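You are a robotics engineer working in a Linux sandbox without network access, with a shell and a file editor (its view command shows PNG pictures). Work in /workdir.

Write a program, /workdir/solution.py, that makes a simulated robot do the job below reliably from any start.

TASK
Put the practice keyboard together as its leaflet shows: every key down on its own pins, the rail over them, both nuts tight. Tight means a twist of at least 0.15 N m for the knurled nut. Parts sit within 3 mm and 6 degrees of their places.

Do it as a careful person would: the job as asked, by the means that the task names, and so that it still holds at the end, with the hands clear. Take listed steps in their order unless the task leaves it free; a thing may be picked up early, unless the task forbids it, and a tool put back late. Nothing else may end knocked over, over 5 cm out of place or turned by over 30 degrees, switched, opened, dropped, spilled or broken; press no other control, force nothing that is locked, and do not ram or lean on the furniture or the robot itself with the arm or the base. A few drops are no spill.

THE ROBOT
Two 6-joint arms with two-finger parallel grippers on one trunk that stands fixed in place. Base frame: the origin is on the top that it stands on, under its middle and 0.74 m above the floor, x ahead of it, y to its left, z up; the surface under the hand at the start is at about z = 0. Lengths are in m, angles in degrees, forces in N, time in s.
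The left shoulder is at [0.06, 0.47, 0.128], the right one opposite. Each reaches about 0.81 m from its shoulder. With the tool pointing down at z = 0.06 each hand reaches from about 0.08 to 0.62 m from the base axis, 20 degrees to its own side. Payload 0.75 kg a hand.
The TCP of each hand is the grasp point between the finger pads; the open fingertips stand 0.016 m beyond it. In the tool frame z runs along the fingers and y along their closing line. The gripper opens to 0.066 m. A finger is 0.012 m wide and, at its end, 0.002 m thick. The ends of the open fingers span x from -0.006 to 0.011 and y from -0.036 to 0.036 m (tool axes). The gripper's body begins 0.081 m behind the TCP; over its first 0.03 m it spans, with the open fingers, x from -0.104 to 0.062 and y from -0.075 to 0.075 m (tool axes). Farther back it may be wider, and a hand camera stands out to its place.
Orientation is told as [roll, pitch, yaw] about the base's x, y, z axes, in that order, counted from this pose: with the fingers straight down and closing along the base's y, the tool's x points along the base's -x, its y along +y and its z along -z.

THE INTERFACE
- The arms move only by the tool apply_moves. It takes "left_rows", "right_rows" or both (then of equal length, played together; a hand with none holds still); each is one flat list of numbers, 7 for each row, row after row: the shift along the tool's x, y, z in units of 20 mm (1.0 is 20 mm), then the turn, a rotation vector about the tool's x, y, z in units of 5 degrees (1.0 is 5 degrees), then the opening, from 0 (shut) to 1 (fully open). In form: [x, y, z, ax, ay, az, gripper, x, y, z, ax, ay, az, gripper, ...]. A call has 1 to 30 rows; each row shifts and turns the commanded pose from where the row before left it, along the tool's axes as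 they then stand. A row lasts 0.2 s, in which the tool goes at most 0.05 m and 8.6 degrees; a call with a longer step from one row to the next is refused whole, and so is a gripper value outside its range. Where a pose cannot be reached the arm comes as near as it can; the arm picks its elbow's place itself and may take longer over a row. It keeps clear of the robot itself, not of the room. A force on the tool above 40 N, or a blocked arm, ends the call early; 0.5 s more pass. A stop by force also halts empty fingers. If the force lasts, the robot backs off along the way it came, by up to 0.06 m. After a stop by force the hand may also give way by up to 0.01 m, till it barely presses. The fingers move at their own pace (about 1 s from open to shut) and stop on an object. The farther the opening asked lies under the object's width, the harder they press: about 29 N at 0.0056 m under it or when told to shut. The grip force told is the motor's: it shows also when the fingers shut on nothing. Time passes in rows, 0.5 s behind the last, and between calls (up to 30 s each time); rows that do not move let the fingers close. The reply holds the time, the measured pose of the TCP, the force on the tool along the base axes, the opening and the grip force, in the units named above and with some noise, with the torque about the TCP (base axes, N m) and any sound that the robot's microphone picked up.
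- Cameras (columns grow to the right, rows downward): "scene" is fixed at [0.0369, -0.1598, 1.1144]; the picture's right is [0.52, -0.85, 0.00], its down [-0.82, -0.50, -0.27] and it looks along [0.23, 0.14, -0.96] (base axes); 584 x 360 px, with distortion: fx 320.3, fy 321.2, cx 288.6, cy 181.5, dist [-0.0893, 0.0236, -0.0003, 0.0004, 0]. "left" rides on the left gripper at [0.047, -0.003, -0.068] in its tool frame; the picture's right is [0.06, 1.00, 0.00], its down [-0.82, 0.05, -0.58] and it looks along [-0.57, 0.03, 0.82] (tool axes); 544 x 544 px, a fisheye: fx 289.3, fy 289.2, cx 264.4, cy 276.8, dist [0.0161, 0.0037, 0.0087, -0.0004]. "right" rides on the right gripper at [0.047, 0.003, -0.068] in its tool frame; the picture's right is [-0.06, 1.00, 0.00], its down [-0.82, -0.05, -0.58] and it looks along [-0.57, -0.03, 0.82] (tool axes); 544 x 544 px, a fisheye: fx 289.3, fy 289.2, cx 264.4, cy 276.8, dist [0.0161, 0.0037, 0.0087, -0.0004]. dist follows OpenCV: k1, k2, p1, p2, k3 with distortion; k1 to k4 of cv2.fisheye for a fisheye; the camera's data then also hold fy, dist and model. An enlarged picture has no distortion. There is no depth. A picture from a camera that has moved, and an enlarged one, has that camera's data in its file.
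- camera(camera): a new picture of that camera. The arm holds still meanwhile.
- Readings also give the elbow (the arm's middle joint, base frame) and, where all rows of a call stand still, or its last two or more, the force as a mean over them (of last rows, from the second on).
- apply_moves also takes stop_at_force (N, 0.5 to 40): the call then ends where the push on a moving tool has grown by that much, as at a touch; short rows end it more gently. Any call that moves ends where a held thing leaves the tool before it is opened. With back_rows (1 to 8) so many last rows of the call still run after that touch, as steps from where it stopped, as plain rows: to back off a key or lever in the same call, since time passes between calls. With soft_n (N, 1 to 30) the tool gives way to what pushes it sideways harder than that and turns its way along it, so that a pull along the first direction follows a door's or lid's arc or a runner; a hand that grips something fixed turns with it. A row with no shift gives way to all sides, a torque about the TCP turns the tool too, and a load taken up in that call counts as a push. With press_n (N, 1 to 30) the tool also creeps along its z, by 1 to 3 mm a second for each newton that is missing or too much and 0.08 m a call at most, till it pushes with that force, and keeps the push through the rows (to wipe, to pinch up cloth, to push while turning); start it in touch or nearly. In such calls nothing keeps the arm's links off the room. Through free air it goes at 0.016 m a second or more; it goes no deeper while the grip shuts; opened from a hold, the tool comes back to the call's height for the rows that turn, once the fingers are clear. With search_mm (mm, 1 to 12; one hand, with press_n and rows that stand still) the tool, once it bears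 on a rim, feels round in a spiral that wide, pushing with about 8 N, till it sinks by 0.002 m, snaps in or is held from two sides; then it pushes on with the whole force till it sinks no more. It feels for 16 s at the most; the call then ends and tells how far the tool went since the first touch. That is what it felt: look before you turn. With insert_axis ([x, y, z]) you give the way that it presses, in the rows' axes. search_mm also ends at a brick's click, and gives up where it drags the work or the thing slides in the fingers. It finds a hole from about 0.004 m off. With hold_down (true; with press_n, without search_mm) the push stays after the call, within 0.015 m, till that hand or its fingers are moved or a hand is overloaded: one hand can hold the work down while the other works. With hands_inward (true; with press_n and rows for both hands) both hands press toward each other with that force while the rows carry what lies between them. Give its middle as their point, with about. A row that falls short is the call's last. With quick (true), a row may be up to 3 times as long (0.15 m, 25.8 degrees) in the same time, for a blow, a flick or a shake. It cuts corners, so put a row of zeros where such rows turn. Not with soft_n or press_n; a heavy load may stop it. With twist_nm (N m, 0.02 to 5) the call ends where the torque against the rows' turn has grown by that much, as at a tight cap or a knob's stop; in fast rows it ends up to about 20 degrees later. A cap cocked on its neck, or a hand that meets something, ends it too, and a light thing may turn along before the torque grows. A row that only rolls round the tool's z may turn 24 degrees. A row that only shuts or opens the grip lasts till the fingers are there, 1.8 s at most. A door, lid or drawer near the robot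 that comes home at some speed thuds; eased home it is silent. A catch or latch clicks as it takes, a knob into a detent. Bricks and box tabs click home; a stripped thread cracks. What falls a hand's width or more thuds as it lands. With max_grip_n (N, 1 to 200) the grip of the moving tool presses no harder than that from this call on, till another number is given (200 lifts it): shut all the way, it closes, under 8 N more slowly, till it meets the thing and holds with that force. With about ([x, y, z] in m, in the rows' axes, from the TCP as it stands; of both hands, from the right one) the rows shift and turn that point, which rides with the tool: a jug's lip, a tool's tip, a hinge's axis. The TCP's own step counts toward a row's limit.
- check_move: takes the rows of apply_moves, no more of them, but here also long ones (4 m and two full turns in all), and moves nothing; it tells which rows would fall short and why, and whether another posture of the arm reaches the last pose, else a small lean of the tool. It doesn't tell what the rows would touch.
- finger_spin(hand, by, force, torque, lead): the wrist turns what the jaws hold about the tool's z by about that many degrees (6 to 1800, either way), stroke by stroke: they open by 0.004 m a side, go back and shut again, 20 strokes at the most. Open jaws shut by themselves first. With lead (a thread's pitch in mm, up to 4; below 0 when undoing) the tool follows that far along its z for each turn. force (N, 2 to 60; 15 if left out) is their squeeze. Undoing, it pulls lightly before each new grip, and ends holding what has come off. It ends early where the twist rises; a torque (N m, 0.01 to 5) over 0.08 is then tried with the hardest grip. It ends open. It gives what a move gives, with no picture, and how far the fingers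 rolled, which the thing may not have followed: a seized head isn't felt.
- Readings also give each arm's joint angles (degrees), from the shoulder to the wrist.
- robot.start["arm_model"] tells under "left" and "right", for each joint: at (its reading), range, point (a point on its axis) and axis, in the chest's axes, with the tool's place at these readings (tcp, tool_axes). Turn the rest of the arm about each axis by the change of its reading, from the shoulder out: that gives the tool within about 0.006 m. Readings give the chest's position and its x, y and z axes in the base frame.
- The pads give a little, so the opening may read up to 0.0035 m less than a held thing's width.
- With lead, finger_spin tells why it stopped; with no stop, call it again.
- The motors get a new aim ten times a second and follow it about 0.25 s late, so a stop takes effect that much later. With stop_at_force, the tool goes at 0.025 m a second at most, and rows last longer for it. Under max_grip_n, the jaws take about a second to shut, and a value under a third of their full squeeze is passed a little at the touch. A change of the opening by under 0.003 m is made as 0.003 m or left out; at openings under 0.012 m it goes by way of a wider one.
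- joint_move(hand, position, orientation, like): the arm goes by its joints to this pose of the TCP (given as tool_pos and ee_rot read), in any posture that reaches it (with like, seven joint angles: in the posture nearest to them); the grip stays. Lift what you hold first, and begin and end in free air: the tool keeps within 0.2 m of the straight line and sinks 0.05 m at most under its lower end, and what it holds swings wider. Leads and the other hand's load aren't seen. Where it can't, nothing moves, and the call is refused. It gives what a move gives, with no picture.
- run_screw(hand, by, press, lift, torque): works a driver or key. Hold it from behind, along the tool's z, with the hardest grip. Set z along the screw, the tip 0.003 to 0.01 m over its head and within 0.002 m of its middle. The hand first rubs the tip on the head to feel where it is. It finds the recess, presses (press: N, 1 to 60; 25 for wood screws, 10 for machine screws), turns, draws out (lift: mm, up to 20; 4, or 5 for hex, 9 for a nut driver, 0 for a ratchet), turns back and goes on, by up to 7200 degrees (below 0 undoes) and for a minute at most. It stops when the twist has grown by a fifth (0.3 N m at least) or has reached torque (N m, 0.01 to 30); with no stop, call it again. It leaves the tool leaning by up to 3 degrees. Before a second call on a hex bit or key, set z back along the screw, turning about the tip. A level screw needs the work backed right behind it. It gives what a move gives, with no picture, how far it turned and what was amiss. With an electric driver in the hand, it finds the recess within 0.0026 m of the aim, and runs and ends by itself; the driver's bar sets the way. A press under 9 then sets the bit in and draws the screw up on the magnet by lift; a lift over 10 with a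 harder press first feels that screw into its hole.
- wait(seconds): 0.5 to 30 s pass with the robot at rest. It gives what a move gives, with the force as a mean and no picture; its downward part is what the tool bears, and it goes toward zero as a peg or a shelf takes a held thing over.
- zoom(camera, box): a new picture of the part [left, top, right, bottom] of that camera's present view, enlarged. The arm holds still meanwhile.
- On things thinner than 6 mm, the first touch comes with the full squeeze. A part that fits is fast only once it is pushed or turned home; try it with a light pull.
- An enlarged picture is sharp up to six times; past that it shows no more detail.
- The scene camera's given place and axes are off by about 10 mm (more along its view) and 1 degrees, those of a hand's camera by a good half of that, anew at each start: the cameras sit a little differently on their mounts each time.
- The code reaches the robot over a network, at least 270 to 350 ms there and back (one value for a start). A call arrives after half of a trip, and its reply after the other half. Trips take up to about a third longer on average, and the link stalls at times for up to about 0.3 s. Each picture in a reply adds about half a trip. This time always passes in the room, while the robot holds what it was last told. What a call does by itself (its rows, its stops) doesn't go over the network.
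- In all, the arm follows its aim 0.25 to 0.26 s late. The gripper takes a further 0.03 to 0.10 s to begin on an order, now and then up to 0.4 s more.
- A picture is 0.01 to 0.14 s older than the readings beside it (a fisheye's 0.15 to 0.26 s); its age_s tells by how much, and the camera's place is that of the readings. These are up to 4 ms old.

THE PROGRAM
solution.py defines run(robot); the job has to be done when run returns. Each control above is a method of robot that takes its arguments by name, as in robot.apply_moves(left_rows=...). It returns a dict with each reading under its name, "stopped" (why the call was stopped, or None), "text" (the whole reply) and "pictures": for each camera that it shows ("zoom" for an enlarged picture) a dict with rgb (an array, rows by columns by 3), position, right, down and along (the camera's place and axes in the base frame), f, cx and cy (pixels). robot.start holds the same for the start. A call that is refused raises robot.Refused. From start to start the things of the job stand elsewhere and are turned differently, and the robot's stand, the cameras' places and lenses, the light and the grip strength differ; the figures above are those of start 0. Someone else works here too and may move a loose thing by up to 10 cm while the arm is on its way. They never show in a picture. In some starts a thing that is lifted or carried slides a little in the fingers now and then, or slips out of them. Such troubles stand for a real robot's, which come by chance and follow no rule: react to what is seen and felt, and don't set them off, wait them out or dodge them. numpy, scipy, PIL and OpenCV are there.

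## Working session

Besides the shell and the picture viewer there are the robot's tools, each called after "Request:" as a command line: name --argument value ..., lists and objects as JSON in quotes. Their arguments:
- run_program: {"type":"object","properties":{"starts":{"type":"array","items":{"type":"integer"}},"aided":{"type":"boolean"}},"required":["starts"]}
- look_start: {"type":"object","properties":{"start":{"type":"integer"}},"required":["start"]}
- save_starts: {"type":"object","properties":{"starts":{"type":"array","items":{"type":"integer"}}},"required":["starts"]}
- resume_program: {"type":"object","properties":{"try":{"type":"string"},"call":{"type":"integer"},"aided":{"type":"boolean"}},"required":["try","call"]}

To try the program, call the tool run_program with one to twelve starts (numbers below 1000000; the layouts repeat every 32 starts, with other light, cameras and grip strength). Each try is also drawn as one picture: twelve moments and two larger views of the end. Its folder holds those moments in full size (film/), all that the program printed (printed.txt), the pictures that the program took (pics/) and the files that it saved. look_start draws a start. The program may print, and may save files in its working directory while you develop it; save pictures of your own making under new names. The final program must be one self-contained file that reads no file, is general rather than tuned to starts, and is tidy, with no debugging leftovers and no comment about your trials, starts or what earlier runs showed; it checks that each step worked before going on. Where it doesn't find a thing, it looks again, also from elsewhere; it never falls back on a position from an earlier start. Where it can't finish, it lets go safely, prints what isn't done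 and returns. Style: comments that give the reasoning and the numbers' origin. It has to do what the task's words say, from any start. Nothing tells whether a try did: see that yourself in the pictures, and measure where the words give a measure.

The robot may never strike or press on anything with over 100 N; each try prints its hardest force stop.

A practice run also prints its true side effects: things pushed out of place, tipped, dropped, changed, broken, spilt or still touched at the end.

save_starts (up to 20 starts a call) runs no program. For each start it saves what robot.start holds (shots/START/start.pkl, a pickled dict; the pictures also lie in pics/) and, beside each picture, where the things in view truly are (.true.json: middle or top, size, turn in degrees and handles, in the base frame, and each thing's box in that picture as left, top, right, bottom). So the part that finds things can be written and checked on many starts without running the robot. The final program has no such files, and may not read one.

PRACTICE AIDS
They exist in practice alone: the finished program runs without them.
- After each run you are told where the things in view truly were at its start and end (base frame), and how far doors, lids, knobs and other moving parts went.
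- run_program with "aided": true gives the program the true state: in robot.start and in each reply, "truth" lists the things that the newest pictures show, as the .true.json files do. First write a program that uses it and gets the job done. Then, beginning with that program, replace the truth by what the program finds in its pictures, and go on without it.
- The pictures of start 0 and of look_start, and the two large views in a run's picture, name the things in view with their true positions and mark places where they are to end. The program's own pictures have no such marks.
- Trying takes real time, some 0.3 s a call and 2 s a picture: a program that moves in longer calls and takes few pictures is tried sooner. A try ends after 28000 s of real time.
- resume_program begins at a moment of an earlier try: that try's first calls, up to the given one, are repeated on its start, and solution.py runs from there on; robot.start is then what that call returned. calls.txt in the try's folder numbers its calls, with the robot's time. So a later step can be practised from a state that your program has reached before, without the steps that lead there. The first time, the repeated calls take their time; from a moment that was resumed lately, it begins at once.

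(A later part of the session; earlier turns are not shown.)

```bash
cd /workdir; cat src/6_room* src/7_plan*
```

```text
# ---------------------------------------------------------------- where the hands may go

# The hand's outline in the tool's frame, measured in the other hand's pictures: the fingers' cross-sections as
# (z, x from, x to, thickness), then corners of the fingers' rail, the camera, the bracket behind, and the wrist.
FINGER = [(16, -6, 6, 2), (8, -6, 8, 5.5), (0, -8, 10, 9), (-10, -10, 14, 13), (-20, -13, 18, 17), (-30, -17, 21, 20),
          (-40, -22, 24, 22), (-55, -30, 30, 22)]
BODY = np.array([(x, y, z) for xs, half, zs in (((-25, 25), 76, (-75, -103)), ((62,), 22, (-66, -95)),
                                                ((-118, -60), 30, (-94, -140)), ((-40, 40), 40, (-225,)))
                 for x in xs for y in np.linspace(-half, half, 5) for z in zs])
CARD_LEAN, CARD_TOP = 0.3, 340.     # the leaflets lean back by 20 degrees; 0.3 leaves a reserve


def hand_points(opening):
    return np.r_[BODY, [(x, s * (opening / 2 + y), z) for z, *xs, thick in FINGER
                        for x in xs for y in (0, thick) for s in (-1, 1)]]


def reachable(arm, T):
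    """Within the joints' ranges, and with the elbow bent enough to leave room for lag and corrections."""
    q = arm.joints_for(T)
    return (q > [-125, -50, 30, -80, 15, -170]).all() and (q < [125, 66, 150, 80, 121, 170]).all()


def card_feet(views):
    """Points along the lower edges of the standing leaflets: long straight steps from table to a deep pale area."""
    pale = np.interp(tint(mosaic(views, 0))[..., :2].mean(2), (0.2, 0.45), (0, 1))

    def band(near, far):
        return np.mean([np.roll(pale, -k, 0) for k in range(int(near / CELL), int(far / CELL))], 0)

    # Drawings darken up to 60 % of a leaflet's face. Each cell of a run has to earn 0.35, so a run ends with its edge.
    edge = np.minimum(band(0, 10), 2.5 * band(30, 110)) - band(-10, 0) - 0.35
    edge[(GRID[..., 0] < 400) | (GRID[..., 0] > 640)] = -1
    rows, columns = np.indices(edge.shape)
    lines = np.vstack([np.rint(rows + slope * (columns - columns.mean())) for slope in np.arange(-0.1, 0.1, 0.005)])
    lines, feet = lines.astype(int).clip(0, len(edge) - 1), np.zeros((0, 2))
    while True:
        sums = np.cumsum(edge[lines, columns[0]], 1)
        gain = sums - np.minimum.accumulate(sums, 1)
        line, last = np.unravel_index(gain.argmax(), gain.shape)
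        if gain[line, last] < 20:
            return feet
        run = np.linspace(sums[line, :last].argmin(), last, 70).astype(int)
        feet = np.r_[feet, GRID[lines[line, run], run]]
        edge[:, run[0]:last + 1] = -1


def clearance(points, feet):
    """The least distance of these points from the leaflets, the robot's mast and the feet of its arms."""
    mast = np.hypot(points[:, 0], points[:, 1]) - np.where(points[:, 2] < 90, 50, 30)
    stands = np.hypot(points[:, 0] - SHOULDER['left'][0], abs(points[:, 1]) - SHOULDER['left'][1]) - 90
    ahead = feet[:, 0] + CARD_LEAN * points[:, 2:] - points[:, :1]
    cards = np.hypot(np.maximum(ahead, 0), points[:, 1:2] - feet[:, 1])[points[:, 2] < CARD_TOP]
    return min(mast.min(), stands.min(), cards.min(initial=np.inf))


def viewpoints(arm, target, feet, low, high, seed=0):
    """Up to 100 safe tool poses that look down on a point, with the camera between low and high of it."""
    random, poses = np.random.default_rng(seed), []
    for _ in range(3000):
        x, y, z = away = random.uniform(low, high)
        T = tool_pose(target + away, np.arctan2(-y, -x) / RAD, -np.arctan2(np.hypot(x, y), z) / RAD)
        # Tipped by 10 degrees, the camera has the point well clear of the fingers.
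        T = T @ turn('z', random.uniform(-180, 180)) @ turn('y', 10) @ shift(*-MOUNT[arm.side][:3, 3])
        if np.hypot(x, y) < 1.2 * z and reachable(arm, T) and reachable(arm, T @ shift(z=15)) and T[2, 3] > 140 and T[0, 3] > 100 \
                and clearance(moved(T, hand_points(WIDE)), feet) > 50:
            poses.append(T)
            if len(poses) == 100:
                break
    return poses


def bed_viewpoints(arm, bed, feet, count):
    """Tool poses that look at the bed and, taken together, tell the most about the arm's errors."""
    poses, jacobians = viewpoints(arm, bed[:3, 3], feet, (-220, -450, 190), (120, 450, 380)), []
    for q in map(arm.joints_for, poses):
        seen = inv(arm.true_camera(q, arm.errors)) @ bed
        J = np.array([gap(bed, arm.true_camera(q, arm.errors + e) @ seen) for e in np.diag(ERROR_SPREAD)]).T
        # A fit is good to about 0.5 mm and 0.2 degrees from 250 mm away, and worse from farther.
        noise = np.repeat([0.5, 0.2], 3) * (np.linalg.norm(seen[:3, 3]) / 250)**1.5
        jacobians.append(np.c_[J, 50 * np.eye(6)[:, [0, 1, 5]]] / noise[:, None])
    information, chosen = np.eye(18), []
    for _ in range(min(count, len(poses))):
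        best = np.argmax([np.linalg.slogdet(information + J.T @ J)[1] for J in jacobians])
        J = jacobians.pop(best)
        information += J.T @ J
        chosen.append(poses.pop(best))
    return sorted(chosen, key=lambda T: arm.joints_for(T)[5])


# ---------------------------------------------------------------- planning

CARRY = 125.        # the TCP's height on the way: a held part then passes about 35 above the studs
LAY_BY = 3.         # the cost of laying a part down on the way; a grasp that leans by 20 degrees costs 1
TIP = 16.           # the fingertips stand this far beyond the TCP
GAP = 7.            # room between each open finger and the part; the hand lands within 2 or 3 mm of its aim


class Part:
    def __init__(self, kind):
        self.kind, self.shape = kind, SHAPES[kind]
        self.pose = None        # None while it has to be looked for
        self.seat = None        # its pose in the bed's frame once it is in place

    def at_rest(self):
        """Its pose laid exactly on the table, unless it is too far from that to be lying there."""
        lie = self.shape.lie(roll_of(self.pose))
        T = self.pose @ inv(lie)
        return levelled(T) @ lie if T[2, 3] < 7 and T[2, 2] > np.cos(4 * RAD) else self.pose


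class Grasp:
    """A way to hold a part. Only a fine one shows the camera enough, and leaves room, to fit the part to the bed."""

    def __init__(self, lie, tips, width, cost, yaw, pitch=0, roll=0):
        self.lie, self.y, self.width = lie, tips[1], width
        self.pose = turn('y', -lie) @ tool_pose(tips, yaw, pitch, roll) @ shift(z=-TIP)
        self.fine = lie == cost == roll == 0 and abs(pitch) <= 20
        self.lean = np.hypot(pitch, roll)
        self.cost = cost + (pitch / 20)**2 + (roll / 10)**2 + 0.3 * (yaw < 0)
        self.outline = hand_points(width + 2 * GAP)
        # Once lifted, a part turns flat against the pads.
        self.lifted = Grasp(lie, tips, width, cost, yaw, pitch) if roll else self


@lru_cache(None)
def grasps(kind, lie):
    """All grasps for a kind of part, from places along it given as (y, height of the fingertips, width, cost)."""
    if kind == 'nut':
        return [Grasp(0, (0, 0, 4), 23.5, 0, yaw, pitch) for pitch in (0, -20, 20, -30, 30) for yaw in range(0, 360, 30)]
    width, height = {'rail': (22, 12), 'sharp': (11.5, 18)}.get(kind) or (TAIL_WIDTH[kind], 18)
    x = height / 2 * np.sin(lie * RAD)
    floor = {0: 0, 180: -height}.get(lie, -width / 2)
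    if lie == 180:
        places = [(y, -10, width, cost) for y, cost in ((15, 1), (60, 2), (35, 2))]
    elif lie:
        places = [(y, 3.5 - width / 2, height, cost) for y, cost in ((30, 0), (15, 1), (60, 1), (80, 4))]
    elif kind == 'rail':
        places = [(y, 3.5, width, abs(y) / 40) for y in (0, -30, 30, -60, 60, -90, 90)]
    elif kind == 'sharp':
        places = [(-20, 20, 10, 0), (-45, 18, 10, 4), (15, 8, width, 1), (45, 8, width, 2)]
    else:
        # Beside the F and the high C there is no gap for a finger, so they are held higher up.
        places = [(-18, 11 if kind in ('green', 'pink') else 8, width, 0), (-48, 8, width, 2), (20, 8, width, 1),
                  (50, 8, width, 3)]
    found = []
    for (y, z, across, cost), yaw, pitch, roll in product(places, (90, -90), (0, -10, 10, -20, 20, -30, 30, -40, 40),
                                                          (0, -12, 12, -24, 24)):
        # A leaning hand's lowest corner stays 2 mm over the table, and its higher finger must still get 3.5 mm of the side.
        tip, cant = abs(np.sin(pitch * RAD)), abs(np.sin(roll * RAD))
        if 2 + (across + GAP) * cant < (width if lie % 180 else height) - 3.5:
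            found.append(Grasp(lie, (x, y, max(z, floor + 2 + 6 * tip + (across / 2 + GAP) * cant)), across, cost, yaw, pitch, roll))
    return sorted(found, key=lambda grasp: grasp.cost)


def raised(T):
    """The tool's pose lifted to where it, and what it holds, passes over everything but the leaflets."""
    return shift(z=max(0, CARRY - T[2, 3])) @ T


def ranked(options):
    return sorted((option for option in options if option[0] < np.inf), key=lambda option: option[0])


class Table:
    """What stands where, and which moves that allows."""

    def __init__(self, arms, kinds):
        self.arms, self.parts = arms, [Part(kind) for kind in kinds]
        self.bed, self.feet = None, np.zeros((0, 2))

    def other(self, arm):
        return self.arms[arm is self.arms[0]]

    def loose(self):
        return [part for part in self.parts if part.pose is not None and part.seat is None]

    def scene(self, without=None):
        return [(BED, self.bed)] + [(part.shape, part.pose) for part in self.parts
                                    if part is not without and part.pose is not None]

    def room(self, points, without=None):
        """How far each point is from the nearest thing."""
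        return np.min([shape.distance(moved(inv(T), points)) for shape, T in self.scene(without)], axis=0)

    def effort(self, arm, part, pose, grasp, on_bed=False):
        """The cost of having the hand on a part at that pose: tight room and a stretched arm count. inf: can't."""
        T = pose @ grasp.pose
        stretch = np.linalg.norm(moved(raised(T), [0, 0, -HAND]) - SHOULDER[arm.side])
        if stretch > 600 or not (reachable(arm, T) and reachable(arm, raised(T))):
            return np.inf
        points = moved(T, grasp.outline)
        room = min(clearance(points, self.feet) - 10, points[:len(BODY), 2].min() - 5)
        if not on_bed:
            room = self.room(points[points[:, 2] < STUD_TOP + 10], part).min(initial=room)
        return np.inf if room < 1.5 else max(0, stretch - 570) / 15 + max(0, 7 - room)**2 / 8

    def on_pin(self, part):
        off = gap(self.bed @ shift(0, PIN_Y, KEY_SEAT), part.pose)
        return part.kind in KEYS and abs(off[[1, 5]]).max() < 4 and abs(off[0]) < 100 and -5 < off[2] < 18 and not roll_of(part.pose)

    def takes(self, part):
        """(cost, arm, grasp) for all ways to pick a part up, the cheapest first."""
        on_pins = self.on_pin(part)
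        return ranked((grasp.cost + self.effort(arm, part, part.pose, grasp, on_pins and grasp.fine), arm, grasp)
                      for arm in self.arms for grasp in grasps(part.kind, roll_of(part.pose)))

    def free_places(self, part):
        """(cost, pose) for places near the middle where a part could lie well clear of everything else."""
        x, y, yaw = np.random.default_rng(0).uniform((60, -330, 0), (520, 330, 360), (6000, 3)).T
        poses = np.array([flat(*place) for place in zip(x, y, yaw)])
        low, high = part.shape.bounds
        spine = np.array([((low[0] + high[0]) / 2, y, 5) for y in np.linspace(low[1], high[1], 12)])
        points = np.array([moved(T, spine) for T in poses])
        room = self.room(points, part).min(1) - (high[0] - low[0]) / 2
        return [(max(0, 22 - r) / 6, T) for T, P, r in zip(poses, points, room)
                if r > 10 and clearance(P, self.feet) > 25]

    def route(self, part, seats):
        """(cost, arm, grasp, seat, lay-by) for an upright part's next move.

        It goes to one of the seats, or else to a place on the table from where a better grasp can get it there.
        """
        def cheapest(options, pose, limit, lifted=False):
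            best = np.inf, None, None, None
            for cost, arm, grasp, *seat in options:
                if cost >= min(limit, best[0]):
                    break
                cost += self.effort(arm, part, pose, grasp.lifted if lifted else grasp)
                if cost < min(limit, best[0]):
                    best = cost, arm, grasp, seat[0] if seat else None
            return best

        takes = self.takes(part)[:60]
        # A leaning hand has to swing round with a nut, where an upright one only rolls its wrist.
        swing = 0.25 * (part.kind == 'nut')
        puts = ranked((grasp.cost + swing * grasp.lean + self.effort(arm, part, self.bed @ seat, grasp, True), arm, grasp, seat)
                      for seat in seats for arm in self.arms for grasp in grasps(part.kind, 0) if grasp.fine)
        best = *cheapest(puts, part.pose, np.inf), None
        if takes and puts and best[0] > LAY_BY:
            # Where one lay-by won't do, any place that a plain grasp reaches is a start.
            plain = [(3 * LAY_BY + puts[0][0], arm, grasp) for arm in self.arms for grasp in grasps(part.kind, 0)[:2]]
            for cost, pose in self.free_places(part):
                cost += LAY_BY
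                cost += min(cheapest(puts, pose, best[0] - cost - takes[0][0])[0],
                            cheapest(plain, pose, best[0] - cost - takes[0][0])[0] + abs(pose[1, 3]) / 100)
                if cost < best[0]:
                    first, arm, grasp, _ = cheapest(takes, pose, best[0] - cost, True)
                    if arm:
                        best = first + cost, arm, grasp, None, pose
        return best

    def meeting(self, giver, part, grasp):
        """A pose in the air, and the other hand's grasp, to take over a tipped part by its neighbouring faces.

        The hands lean 45 degrees each toward their own sides, which keeps their bodies apart; the fingers
        cross, so they stay 45 mm from each other along the part.
        """
        lie = 90 if grasp.lie == 180 else 0
        between = {90: 45, 180: 135, 270: 315}[grasp.lie]
        for second in grasps(part.kind, lie):
            if grasp.lean <= 10 and second.lean == 0 and abs(second.y - grasp.y) >= 45:
                for yaw in (90, -90):
                    pose = flat(280, 0, yaw, CARRY + 15) @ turn('y', between)
                    if (pose @ grasp.pose)[1, 2] * SIGN[giver.side] < 0 and reachable(giver, pose @ grasp.pose) \
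                            and reachable(self.other(giver), pose @ second.pose):
                        return pose, second
        return None

    def stroke(self, arm, stud, pose):
        """The longest clockwise run of tool poses about a stud that starts from this pose at some yaw."""
        best, run = [], []
        for yaw in range(720, 0, -7):
            T = turn('z', yaw) @ pose
            U = shift(*stud) @ T
            free = (reachable(arm, U) and reachable(arm, shift(z=25) @ U) and abs(arm.joints_for(U)[5]) < 160
                    and clearance(moved(U, hand_points(WIDE)), self.feet) > 10)
            run = run + [T] if free else []
            best = max(best, run, key=len)
        return best
```

```bash
cd /workdir; cat src/8_job*
```

```text
# ---------------------------------------------------------------- looking

# The survey's lanes, as distances from the middle. The second set lies between the first.
LANES = (560, 330, 100), (660, 445, 215, 40)


class Lookout(Table):
    """Moves the hands about and keeps what is known of the table up to date."""

    def travel(self, arm, T, load=np.zeros((0, 3))):
        """Up, across and down to T. Where the straight way passes a leaflet or the mast, it bends round them."""
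        def inward(U):
            return shift(np.clip(U[0, 3], 240, 300) - U[0, 3]) @ U

        def room(path):
            return min(clearance(moved(arm.true_tool(q, arm.errors), outline), self.feet) for q in path)

        if arm.adrift:
            arm.lift(max(10, CARRY - arm.tool[2, 3]))
        outline = np.r_[hand_points(arm.opening), load]
        start, end = raised(arm.tool), raised(T)
        ways = []
        for stops in ([], [inward(end)], [inward(start)], [inward(start), inward(end)]):
            path = [arm.q]
            for U in [start, *stops, end]:
                if reachable(arm, U):
                    path += arm.line(path[-1], U)
            ways.append((min(room(path), 30) - 2 * len(stops), path[1:]))
        arm.go(T, 20, max(ways, key=lambda way: way[0])[1])

    def park(self, arm):
        """Ahead of its own shoulder a hand is out of the other's way."""
        T = tool_pose((280, 470 * SIGN[arm.side], 200))
        if np.linalg.norm(T[:3, 3] - arm.tool[:3, 3]) > 30:
            self.travel(arm, T)

    def survey(self, lanes):
        """Pictures of the whole table. The scene camera is too coarse for the parts, and the arms are in its way."""
        views = []
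        for arm in self.arms:
            self.park(self.other(arm))
            arm.opening = WIDE
            for i, y in enumerate(lanes):
                for x, pitch in ((200, 30), (290, 10), (390, -15))[::(-1)**i]:
                    T = tool_pose((x, SIGN[arm.side] * y, 230), 0, pitch)
                    if reachable(arm, T) and clearance(moved(T, hand_points(WIDE)), self.feet) > 20:
                        self.travel(arm, T)
                        views.append(arm.look())
        return views

    def prepare(self):
        """Finds the bed, calibrates both arms on it, and finds the parts."""
        for lanes in LANES:
            views = self.survey(lanes)
            self.feet = card_feet(views)
            found = matches(mosaic(views, 15), BED)
            if found and found[0][0] > 0.5:
                break
        else:
            raise Trouble('the key bed is not to be seen')
        self.bed, close_ups, sightings = found[0][1], [], []
        for arm in self.arms[::-1]:
            self.park(self.other(arm))
            for T in bed_viewpoints(arm, self.bed, self.feet, 9):
                self.travel(arm, T)
                close_ups.append(view := arm.look())
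                # Until a few sightings have told an arm's errors, the bed may show centimetres from where it should.
                rough = sum(seen[0].arm is arm for seen in sightings) < 3 and matches(mosaic([view], 15), BED)
                guess = rough[0][1] if rough and rough[0][0] > 0.6 else self.bed
                T, quality, information = fit([view], BED, guess, (20, 20, 20, 5, 5, 5), (), (20, 10, 5, 2.5, 1.2))
                if quality > 0.35:
                    sightings.append((view, inv(view.pose) @ T, information))
                    self.bed = calibrate(sightings, self.bed)
        # With the errors known, each picture is fitted again from a close guess.
        for _ in range(2):
            fits = [(view, *fit([view.renewed()], BED, self.bed, (4, 4, 4, 1, 1, 1), (), (4, 2, 1.2))) for view in close_ups]
            sightings = [(view, inv(view.pose) @ T, H) for view, T, quality, H in fits if quality > 0.35]
            if any(sum(seen[0].arm is arm for seen in sightings) < 4 for arm in self.arms):
                raise Trouble('too few good pictures of the bed to calibrate the arms')
            self.bed = calibrate(sightings, self.bed)
        print('cal', len(sightings), np.std([gap(self.bed, v.renewed().pose @ seen) for v, seen, H in sightings], 0), self.bed[:2, 3], yaw_of(self.bed))  # DBG
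        views = [view.renewed() for view in views]
        self.feet = card_feet(views)
        self.search(views, 0.4, tipped=False)

    def search(self, views, least, tipped=True):
        """Looks for all parts whose place isn't known. Of their edges, at least this share has to show."""
        image = mosaic(views, 14)
        for family in (NOTES, ['sharp'], ['rail'], ['nut']):
            missing = [part for part in self.parts if part.kind in family and part.pose is None]
            if not missing:
                continue
            scene, found = self.scene(), []
            erase(image, scene)
            shape = missing[0].shape if len({part.kind for part in missing}) == 1 else ANY_WHITE
            rolls = {'nut': [0], 'rail': [0, 90]}.get(family[0], [0, 90, 180, 270]) if tipped else [0]
            spread = (6, 8, 6, 3, 3, 3) if tipped else (6, 8, 1.5, 0.5, 0.5, 3)
            guesses = [guess for roll in rolls
                       for guess in matches(image, shape, shape.lie(roll), len(missing) + 4, 360 if family == ['nut'] else 4)]
            if family[0] in KEYS:   # a key's two ends look much alike in a mosaic
                guesses += [(match, end_for_end(shape, T)) for match, T in guesses]
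            for match, T in guesses:
                near = best_views(views, shape, T, 2)
                T, quality, _ = fit(near, shape, T, spread, scene, (10, 5, 2.5, 1.2))
                for kind in {part.kind for part in missing if quality > least / 2}:
                    U, quality, _ = fit(near[:2 if tipped else 1], SHAPES[kind], T, (3, 3, 1.5, 0.5, 0.5, 1.5), scene, (6, 2.5, 1.2))
                    # Another kit with look-alikes lies at the table's end, so what is nearer the bed is likelier.
                    score = quality + match - np.linalg.norm((U - self.bed)[:2, 3]) / 1000
                    if kind in NOTES:
                        score += dot_likeness(near[0], kind, U)
                    if quality > (0.8 if kind == 'nut' else least):
                        found.append((score, kind, U, quality))
            for score, kind, T, quality in sorted(found, key=lambda candidate: -candidate[0]):
                part = next((part for part in missing if part.kind == kind and part.pose is None), None)
                if part and self.room(moved(T, part.shape.bounds.mean(0))) > 3:
                    part.pose = T
                    part.pose = part.at_rest() if tipped else levelled(T)
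                    print('  found', kind, '%.2f %.2f' % (score, quality), T[:3, 3], round(yaw_of(T)), roll_of(T), err(part))  # DBG

    def review(self, place, attempt):
        """Looks at a place from three sides. Parts that aren't where they were are searched for."""
        arm = min(self.arms, key=lambda arm: np.linalg.norm(place - SHOULDER[arm.side]))
        self.park(self.other(arm))
        arm.opening = WIDE
        poses = viewpoints(arm, place * [1, 1, 0], self.feet, (-220, -180, 200), (120, 180, 300), attempt)
        views = []
        for _ in range(3 if poses else 0):
            self.travel(arm, max(poses, key=lambda T: min((np.linalg.norm((T - view.tool)[:3, 3]) for view in views),
                                                          default=-np.linalg.norm(T[:2, 3] - place[:2]))))
            views.append(arm.look())
        if not views:
            return
        for part in self.loose():
            if part.shape.distance(moved(inv(part.pose), place)) < 150:
                T, quality, _ = fit(best_views(views, part.shape, part.pose, 2), part.shape, part.pose,
                                    (3, 3, 2, 1, 1, 1.5), self.scene(part), (6, 2.5, 1.2))
                print('  review', part.kind, '%.2f' % quality, gap(part.pose, T))  # DBG
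                part.pose = T if quality > 0.4 else None
        if np.linalg.norm((self.bed[:3, 3] - place)[:2]) < 200:
            self.sight_bed(best_views(views, BED, self.bed, 1)[0])
        self.search(views, 0.45)

    def sight(self, view, part, across, along, least):
        """Corrects the pose of a lying part, given how far it may be off. Returns the share of its edges that show."""
        T, quality, _ = fit([view], part.shape, part.at_rest(), (across, along, 1, 0.4, 0.4, across / 2),
                            self.scene(part), np.geomspace(1.5 * across, 1.2, 4))
        print('  sight', view.n, '%.2f' % quality, gap(part.pose, T), '%.2f' % dot_likeness(view, part.kind, T) if part.kind in NOTES else '')  # DBG
        view.log['fits'].append((part.kind, T))  # DBG
        if quality < least or part.kind in NOTES and dot_likeness(view, part.kind, T) < 0.1:
            part.pose = None
            raise Trouble('it is not where it was')
        part.pose = T
        return quality

    def sight_bed(self, view, guess=None):
        """The pose of the bed, with all that is in place on it, as this picture shows it.

        Close to the hand that is truer than any pose kept from elsewhere, as the arm's errors are in both alike.
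        """
        shape = Shape(BED.parts + [piece for part in self.parts if part.seat is not None
                                   for piece in part.shape.parts_at(part.seat)], step=4)
        others = [(part.shape, part.pose) for part in self.loose()]

        def attempt(guess, spread, reaches=(4, 2, 1.2)):
            return fit([view], shape, guess, [spread, spread, *min(spread, 2.5) * np.array([0.6, 0.12, 0.12]), spread / 4],
                       others, reaches)[:2]

        fits = [attempt(self.bed, 2.5) if guess is None else attempt(guess, 0.8)]
        # The bed is loose. Where it fits poorly, it may have slid, or have been moved.
        if fits[0][1] < 0.45:
            fits.append(attempt(self.bed, 12, (16, 8, 4, 2, 1.2)))
        if max(quality for _, quality in fits) < 0.3:
            fits += [attempt(T, 12, (16, 8, 4, 2, 1.2)) for _, T in matches(mosaic([view], 25), shape)]
        T, quality = max(fits, key=lambda found: found[1] + 0.05 * (found is fits[0]))
        print('  bed', view.n, ['%.2f' % q for _, q in fits], gap(self.bed, T))  # DBG
        view.log['fits'].append(('bed', T))  # DBG
        if quality < 0.22:
            raise Trouble('the bed is not to be made out')
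        self.bed = levelled(T)
        for part in self.parts:
            if part.seat is not None:
                part.pose = self.bed @ part.seat
        return T


# ---------------------------------------------------------------- handling

class Hold:
    """A hand and the part that it deals with. pose is the part's in the tool's frame, while the fingers have it."""

    def __init__(self, table, arm, part, grasp):
        self.table, self.arm, self.part, self.grasp = table, arm, part, grasp
        self.pose = self.bed = self.aim = None

    def close(self):
        """Grips the part where the hand stands, and checks the width between the pads."""
        arm, part, grasp = self.arm, self.part, self.grasp
        x, y, z = (inv(arm.tool) @ part.pose @ grasp.pose)[:3, 3]
        print('  down %.1f %.1f %.1f' % (x, y, z))  # DBG
        if max(abs(x), abs(y), abs(z)) > 4.5:
            raise Trouble('the hand did not get to it')
        arm.grip(0)
        print('  width %.1f' % arm.width, grasp.width)  # DBG
        # The pads give, so the opening reads up to 3.5 mm less than the width.
        if not -3.6 < arm.width - grasp.width < 1.8:
            part.pose = None
            raise Trouble(f'the fingers closed to {arm.width:.0f} mm')
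        self.pose = shift(x, 0, z) @ inv(grasp.lifted.pose)

    def pick(self):
        table, arm, part, grasp = self.table, self.arm, self.part, self.grasp
        table.park(table.other(arm))
        arm.opening = WIDE
        hover = shift(z=75) @ part.pose @ grasp.pose
        # Only its ends tell where the rail is along its length, and only from here do both of them show.
        both_ends = part.kind == 'rail' and reachable(arm, raised(hover @ shift(40)))
        table.travel(arm, raised(hover @ shift(40)) if both_ends else hover)
        # Two parallel edges give any key about 0.45 where another one lies, and a round knob passes for 0.8 of a nut.
        least = {'nut': 0.8, 'rail': 0.35}.get(part.kind, 0.4 if grasp.lie else 0.52)
        quality = table.sight(arm.look(), part, 8, 8, least)
        arm.opening = grasp.width + 2 * GAP
        arm.go(shift(z=24) @ part.pose @ grasp.pose, 20)
        table.sight(arm.look(), part, 3, 0.5 if both_ends else 3, quality * (0.4 if part.kind == 'rail' else 0.65))
        arm.settle(shift(z=20) @ part.pose @ grasp.pose, 1.5 if part.kind == 'nut' else 3)
        arm.go(part.pose @ grasp.pose, 7)
        self.close()
        arm.lift(45)
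        self.look()

    def look(self):
        """Finds the part's pose in the hand, where it may have slid along the pads or pivoted between them."""
        part, view = self.part, self.arm.look()
        if self.arm.width < 5:
            raise Trouble('it slipped out')
        spread = {'nut': (1.5, 1.5, 1.5, 1, 1, 0.1), 'rail': (1, 0.3, 0.7, 3, 0.5, 0.5)}.get(part.kind, (1, 3, 2, 3, 0.5, 0.5))
        fits = []
        for pivots in ((0,), (-10, 10), (-20, 20, -32, 32)):
            fits += [fit([view], part.shape, view.tool @ shift(z=TIP / 2) @ turn('y', pivot) @ shift(z=-TIP / 2) @ self.pose,
                         spread, self.table.scene(part), (6, 2.5, 1.2)) for pivot in pivots]
            T, quality, _ = max(fits, key=lambda found: found[1] + 0.04 if found is fits[0] else found[1] * (found[1] > 0.5))
            if quality > (0.85 if len(fits) == 1 else 0.5):
                break
        print('  held', view.n, '%.2f' % quality, len(fits), gap(view.tool @ self.pose, T))  # DBG
        view.log['fits'].append((part.kind, T))  # DBG
        part.pose = T if quality > 0.25 else view.tool @ self.pose
        self.pose = inv(view.tool) @ part.pose
        return view

    def carry(self, pose):
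        self.table.travel(self.arm, pose @ inv(self.pose), moved(self.pose, self.part.shape.points[::10]))

    def release(self, room):
        self.part.pose, self.pose = self.arm.tool @ self.pose, None
        self.arm.grip(self.grasp.width + 2 * room)
        self.arm.lift(50)

    def lay_down(self, pose=None):
        """Lays the part down, at the best free place unless one is given."""
        table, arm, part, grasp = self.table, self.arm, self.part, self.grasp.lifted
        if pose is None:
            lie = part.shape.lie(grasp.lie)
            places = ranked((cost + np.linalg.norm((T - table.bed)[:2, 3]) / 100 + table.effort(arm, part, T @ lie, grasp), T @ lie)
                            for cost, T in table.free_places(part))
            if not places:
                raise Trouble('there is no room to lay it down')
            pose = places[0][1]
< truncated lines 269-318 >
...wn the last stretch by themselves, as the fingers don't fit beside them.
        deep, tilt, lowest = {'rail': (11, 3, 0), 'nut': (10.5, 15, 5), 'green': (15, 3, 9),
                              'pink': (15, 3, 9)}.get(part.kind, (15, 3, 1))
        # A sharp's front pin is kept out of the way, by tipping its front up, until the balance pin is in.
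        self.bed, self.aim = table.bed, seat @ turn('x', 2 * (part.kind == 'sharp'))
        # From a little in front, the part hides less of the bed.
        overview = shift(*-25 * self.bed[:3, 1]) @ raised(above(0))
        self.carry((overview if reachable(arm, overview) else raised(above(0))) @ self.pose)
        self.bed, binds = table.sight_bed(self.look()), False
        for attempt in range(6):
            if not reachable(arm, above(0)):
                raise Trouble('its place is out of reach with this grasp')
            if not binds:
                arm.go(above(entry + 7), 15, arm.line(arm.q, raised(above(0))) * (attempt == 0))
                self.bed = table.sight_bed(self.look(), self.bed)
                arm.settle(above(entry + 6))
                print('  settled', self.place(), tr(arm, part))  # DBG
                arm.go(above(max(lowest, entry - (6 if part.kind == 'rail' else 12))), 4, free=False)
            if binds or part.kind == 'rail' or part.kind == 'nut' and attempt > 1:
                self.rub(entry, deep - 2, 2 if key else 7)
            if part.kind == 'nut':
                # Turning eases it onto the stud, and makes the thread take before the fingers let go.
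                print('  pushed', self.place())  # DBG
                stud = moved(self.bed, seat[:3, 3])
                arm.trace([shift(*stud) @ T for T in table.stroke(arm, stud, self.grasp.pose)] or [arm.tool])
            self.bed = table.sight_bed(self.look(), self.bed)
            off = gap(self.bed @ self.aim, part.pose)
            print('  off', off, arm.reply[arm.side + '_force'], tr(arm, part))  # DBG
            level = (self.bed @ self.aim)[:3, 2] @ part.pose[:3, 2] > np.cos(tilt * RAD)
            if level and off[2] < deep:
                break
            binds = key and level and off[2] < entry - 2 and not binds
            print('  RETRY', binds)  # DBG
            if not binds:
                arm.lift(entry + 10 - self.place()[2], 5)
        else:
            raise Trouble('it does not go on')
        if part.kind != 'nut':
            arm.go(above(lowest, *(0, 0) if key else self.place()[:2]), 4, free=False)
        self.release(3 if key else 6)

    def rub(self, entry, deep, most):
        """Presses the part lightly on the pins or studs and moves it in widening circles until it is so deep."""
        arm, centre, level, circles = self.arm, np.zeros(2), entry, 0
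        while circles < most and (place := self.place())[2] > deep:
            if place[2] < level - 2.5:
                centre, level, circles = place[:2], place[2], 0
                arm.go(self.above(max(level - 7, 0), *centre), 3, free=False)
            else:
                # Holes are 0.8 mm wider than the studs all round, so that much between circles can't miss them.
                angles = 2 * np.pi * (circles + np.arange(1, 13) / 12)
                points = centre + (1.2 + 0.8 * angles / (2 * np.pi))[:, None] * np.c_[np.cos(angles), np.sin(angles)]
                height = max(min(place[2], entry) - 5, 0)
                arm.follow([arm.joints_for(self.above(height, *point)) for point in points], free=False)
                circles += 1
            print('   rub', circles, self.place(), self.arm.reply[self.arm.side + '_force'])  # DBG

    def jiggle(self, seat):
        """A key on its balance pin may ride on the front pin. Shut fingertips rub it sideways there till it drops."""
        arm, tips = self.arm, moved(self.grasp.pose, [0, 0, TIP])
        T = self.table.bed @ seat @ shift(*((0, -45, self.part.shape.bounds[1, 2] - 1) - tips))
        arm.opening = 0
        arm.settle(T @ shift(z=18) @ self.grasp.pose)
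        arm.go(T @ self.grasp.pose, 5, free=False)
        arm.trace([T @ shift(x) @ self.grasp.pose for x in (0, 1, 2, 0, -1, -2, 0, 2, 3.5, 0, -2, -3.5, 0)])
        arm.lift(20)
        arm.opening = self.grasp.width + 2 * GAP
        arm.go(self.table.bed @ seat @ shift(z=50) @ self.grasp.pose)


# ---------------------------------------------------------------- the job

# The leaflet's order, each step with the poses in the bed's frame that will do.
STEPS = ([(note, [shift(PIN_X[note], PIN_Y, KEY_SEAT)]) for note in NOTES]
         + [('sharp', [shift(x, PIN_Y, KEY_SEAT)]) for x in SHARP_X]
         + [('rail', [flat(0, STUD_Y, yaw, POST_TOP) for yaw in (90, -90)])]
         + [('nut', [flat(x, STUD_Y, yaw, POST_TOP + 12) for yaw in range(0, 360, 30)]) for x in (-STUD_X, STUD_X)])
TIGHT = 0.28        # N m as read: the 0.15 asked for, and up to 0.13 that is only the joints' friction


class Job(Lookout):

    def __init__(self, robot):
        super().__init__([Arm(robot, side) for side in SIGN], [kind for kind, _ in STEPS])
        self.hold = None        # the move under way
        self.troubles = 0

    def install(self, kind, seats):
        """Gets a part of this kind to one of the seats, and a nut tight."""
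        limit = self.troubles + 7
        for _ in range(16):
            try:
                if self.hold:
                    self.recover()
                if self.advance(kind, seats):
                    return
            except (Trouble, self.arms[0].robot.Refused) as trouble:
                print(f'{kind}: {trouble}')
                self.troubles += 1
                if self.troubles == limit:
                    break
        raise Trouble('too many tries')

    def advance(self, kind, seats):
        """Makes the next move toward a step. True if the step is done."""
        def candidates():
            return [part for part in self.loose() if part.kind == kind]

        if not candidates():
            self.search(self.survey(LANES[(self.troubles + 1) % 2]), 0.4)
        if not candidates():
            raise Trouble('it is not to be found')
        for part in candidates():
            seat = min(seats, key=lambda seat: abs(gap(self.bed @ seat, part.pose)[5]))
            if self.sits(part, self.bed @ seat):
                if kind == 'nut':
                    self.tighten(part, seat)
                part.seat, part.pose = seat, self.bed @ seat
                return True
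        routes = ranked((*self.route(part, seats), part) for part in candidates() if roll_of(part.pose) == 0)
        if not routes:
            self.set_free(candidates()[0])
            return False
        _, arm, grasp, seat, lay_by, part = routes[0]
        print(part.kind, arm.side, gs(grasp), 'goal' if lay_by is None else (lay_by[:2, 3], round(yaw_of(lay_by))), 't', arm.reply['t'])  # DBG
        self.hold = Hold(self, arm, part, grasp)
        self.hold.pick()
        if seat is None:
            self.hold.lay_down(lay_by)
        else:
            if kind == 'nut':
                # A nut fits any way round, so the hand comes as it should stand for its first turn.
                stud = moved(self.bed, seat[:3, 3])
                for T in self.stroke(arm, stud, grasp.pose)[:1]:
                    seat = inv(self.bed) @ shift(*stud) @ T @ inv(grasp.pose)
            self.hold.fit_on(seat)
            if not self.check(arm, part, seat) and kind in KEYS and self.on_pin(part):
                print('  JIGGLE')  # DBG
                self.hold.jiggle(seat)
                self.check(arm, part, seat)
            if not self.sits(part, self.bed @ seat):
                raise Trouble('it does not sit right')
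        self.hold = None
        return False

    def sits(self, part, pose):
        """Height tells best: what is off its pins or studs lies higher. A nut that is only started stands 8 higher."""
        off = gap(pose, part.pose)
        if part.kind == 'nut':
            return np.hypot(*off[:2]) < 4.5 and abs(off[2] - 3) < 8
        front = moved(inv(pose) @ part.pose, [0, -80, 0])[2] if part.kind in NOTES else 0
        return abs(off[:3]).max() < 4.5 and max(off[2], front) < 3 and abs(off[3:]).max() < 2.5

    def check(self, arm, part, seat):
        """Sees where a part that was let go has come to rest on the bed. True if it sits."""
        view = arm.look()
        part.pose = self.bed @ seat @ shift(z=5 * (part.kind == 'nut'))
        bed = self.sight_bed(view)
        guess = bed @ inv(self.bed) @ part.pose
        T, quality, _ = fit([view], part.shape, guess, (1.5, 1, 2, 2, 1, 1), self.scene(part), (4, 2, 1.2))
        view.log['fits'].append((part.kind, T))  # DBG
        print('  SEATED', view.n, '%.2f' % quality, gap(bed @ seat, T), tr(arm, part))  # DBG
        part.pose = self.bed @ inv(bed) @ T
        if quality < 0.35:
            raise Trouble('it does not show in its place')
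        return self.sits(part, self.bed @ seat)

    def set_free(self, part):
        """Sets a tipped part upright, or makes room round one that no grasp gets to."""
        takes = self.takes(part)
        if not takes:
            near = sorted((other for other in self.loose() if other is not part),
                          key=lambda other: other.shape.distance(moved(inv(other.pose) @ part.pose, part.shape.points)).min())
            part, takes = next(((other, takes) for other in near[:2] if (takes := self.takes(other))), (part, []))
        if not takes:
            part.pose = None
            raise Trouble('no hand gets to it')
        meetings = ((arm, grasp, self.meeting(arm, part, grasp)) for _, arm, grasp in takes if grasp.lie)
        arm, grasp, meeting = next((found for found in meetings if found[2]), (*takes[0][1:], None))
        print('FREE', part.kind, arm.side, grasp.lie, grasp.y, grasp.lean, meeting is not None)  # DBG
        self.hold = Hold(self, arm, part, grasp)
        self.hold.pick()
        if meeting:
            self.hold.hand_over(*meeting)
        self.hold.lay_down()
        self.hold = None

    def let_go(self):
        """Lays down what the hand still has, and takes the hand out of the way."""
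        arm, part = self.hold.arm, self.hold.part
        arm.play([arm.command])
        if self.hold.pose is not None and arm.width > 5:
            self.park(self.other(arm))
            self.hold.lay_down()
        else:
            if self.hold.pose is not None:
                part.pose, self.hold.pose = arm.tool @ self.hold.pose, None
            arm.grip(min(WIDE, max(arm.opening, arm.width + 8)))
            arm.lift(max(10, CARRY - arm.tool[2, 3]))

    def recover(self):
        part = self.hold.part
        self.let_go()
        place = self.hold.arm.tool[:3, 3] if part.pose is None else moved(part.pose, part.shape.bounds.mean(0))
        self.hold = None
        self.review(place, self.troubles)

    def tighten(self, part, seat):
        """Screws a nut down, stroke by stroke, until it stands a twist of more than is asked for."""
        def over(T, height=0):
            return shift(*moved(self.bed, seat[:3, 3] + (0, 0, height))) @ T

        # The fingertips stay 6 mm above the rail, where they have the nut both at its highest and at its lowest.
        leaning = [(pitch, tool_pose((0, 0, 6), 0, pitch) @ shift(z=-TIP)) for pitch in (0, -10, 10, -20, 20, -30, 30)]
        _, arm, turns = max(((len(turns) / (10 + abs(pitch)), arm, turns) for arm in self.arms for pitch, pose in leaning
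                             if len(turns := self.stroke(arm, over(np.eye(4))[:3, 3], pose)) > 3),
                            key=lambda way: way[0], default=(0, None, None))
        if arm is None:
            raise Trouble('no hand can turn it')
        print('tighten', arm.side, len(turns), turns[0][2, 2], 't', arm.reply['t'])  # DBG
        self.hold = Hold(self, arm, part, None)
        self.park(self.other(arm))
        arm.opening = opening = 23.5 + 2 * GAP
        self.travel(arm, over(turns[0], 25))
        resists, misses = False, 0
        # The thread has six turns; twice that, and some more grips for the tightening, must do.
        for _ in range(4400 // (7 * len(turns)) + 8):
            self.sight_bed(arm.look())
            arm.settle(over(turns[0]), 1.5)
            if (high := (arm.tool - over(turns[0]))[2, 3]) > 1.5:
                arm.trace([over(turns[0], height) for height in (high, high / 2, 0)])
            arm.grip(0)
            print('   grip %.1f' % arm.width, gap(over(turns[0]), arm.tool)[:3], tr(arm, part))  # DBG
            twist = 0
            try:
                if arm.width < 20:
                    misses += 1
                elif resists:
                    twist = self.twist(arm)
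                    resists = twist > 0.12
                else:
                    arm.trace([over(T) for T in turns], twist_nm=0.12)
            except Trouble:
                resists = True
            print('   stroke', arm.reply['t'], 'q6 %.0f' % arm.q[5], arm.reply['stopped'], arm.reply[arm.side + '_ft_torque'], gap(over(np.eye(4)), shift(*moved(arm.tool, [0, 0, TIP])))[:3], tr(arm, part))  # DBG
            arm.grip(opening)
            if twist > TIGHT:
                arm.lift(50)
                self.check(arm, part, seat)
                self.hold = None
                return
            if misses == 3:
                break
            if arm.adrift:
                arm.lift(25)
            now = np.argmin([np.linalg.norm(gap(over(T), arm.tool)[3:]) for T in turns])
            arm.trace([over(T) for T in turns[now::-3] + turns[:1]])
        raise Trouble('it does not come tight')

    def twist(self, arm):
        """Rolls the wrist on in small steps. Returns the twist that the nut stood at two of them, in N m."""
        readings, start = [0.], arm.tool[:3, 3]
        for _ in range(12):
            arm.play([arm.command + [0, 0, 0, 0, 0, 2]])
            readings.append(-np.dot(arm.reply[arm.side + '_ft_torque'], arm.tool[:3, 2]))
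            # Past 0.35 N m the pads begin to roll off the nut.
            if sorted(readings)[-2] > 0.35 or np.linalg.norm(arm.tool[:3, 3] - start) > 3:
                break
        print('   twist', np.array(readings))  # DBG
        return sorted(readings)[-2]


def run(robot):
    job, done = Job(robot), 0
    try:
        job.prepare()
        for kind, seats in STEPS:
            job.install(kind, seats)
            done += 1
        print('The keyboard is together and both nuts are tight.')
    except (Trouble, robot.Refused) as trouble:
        print(f'Stopped: {trouble}. Not done:', ', '.join(kind for kind, _ in STEPS[done:]))
    for _ in range(3):
        try:
            if job.hold:
                job.let_go()
                job.hold = None
            for arm in job.arms:
                job.park(arm)
            return
        except (Trouble, robot.Refused) as trouble:
            print(f'While taking the hands away: {trouble}')
```

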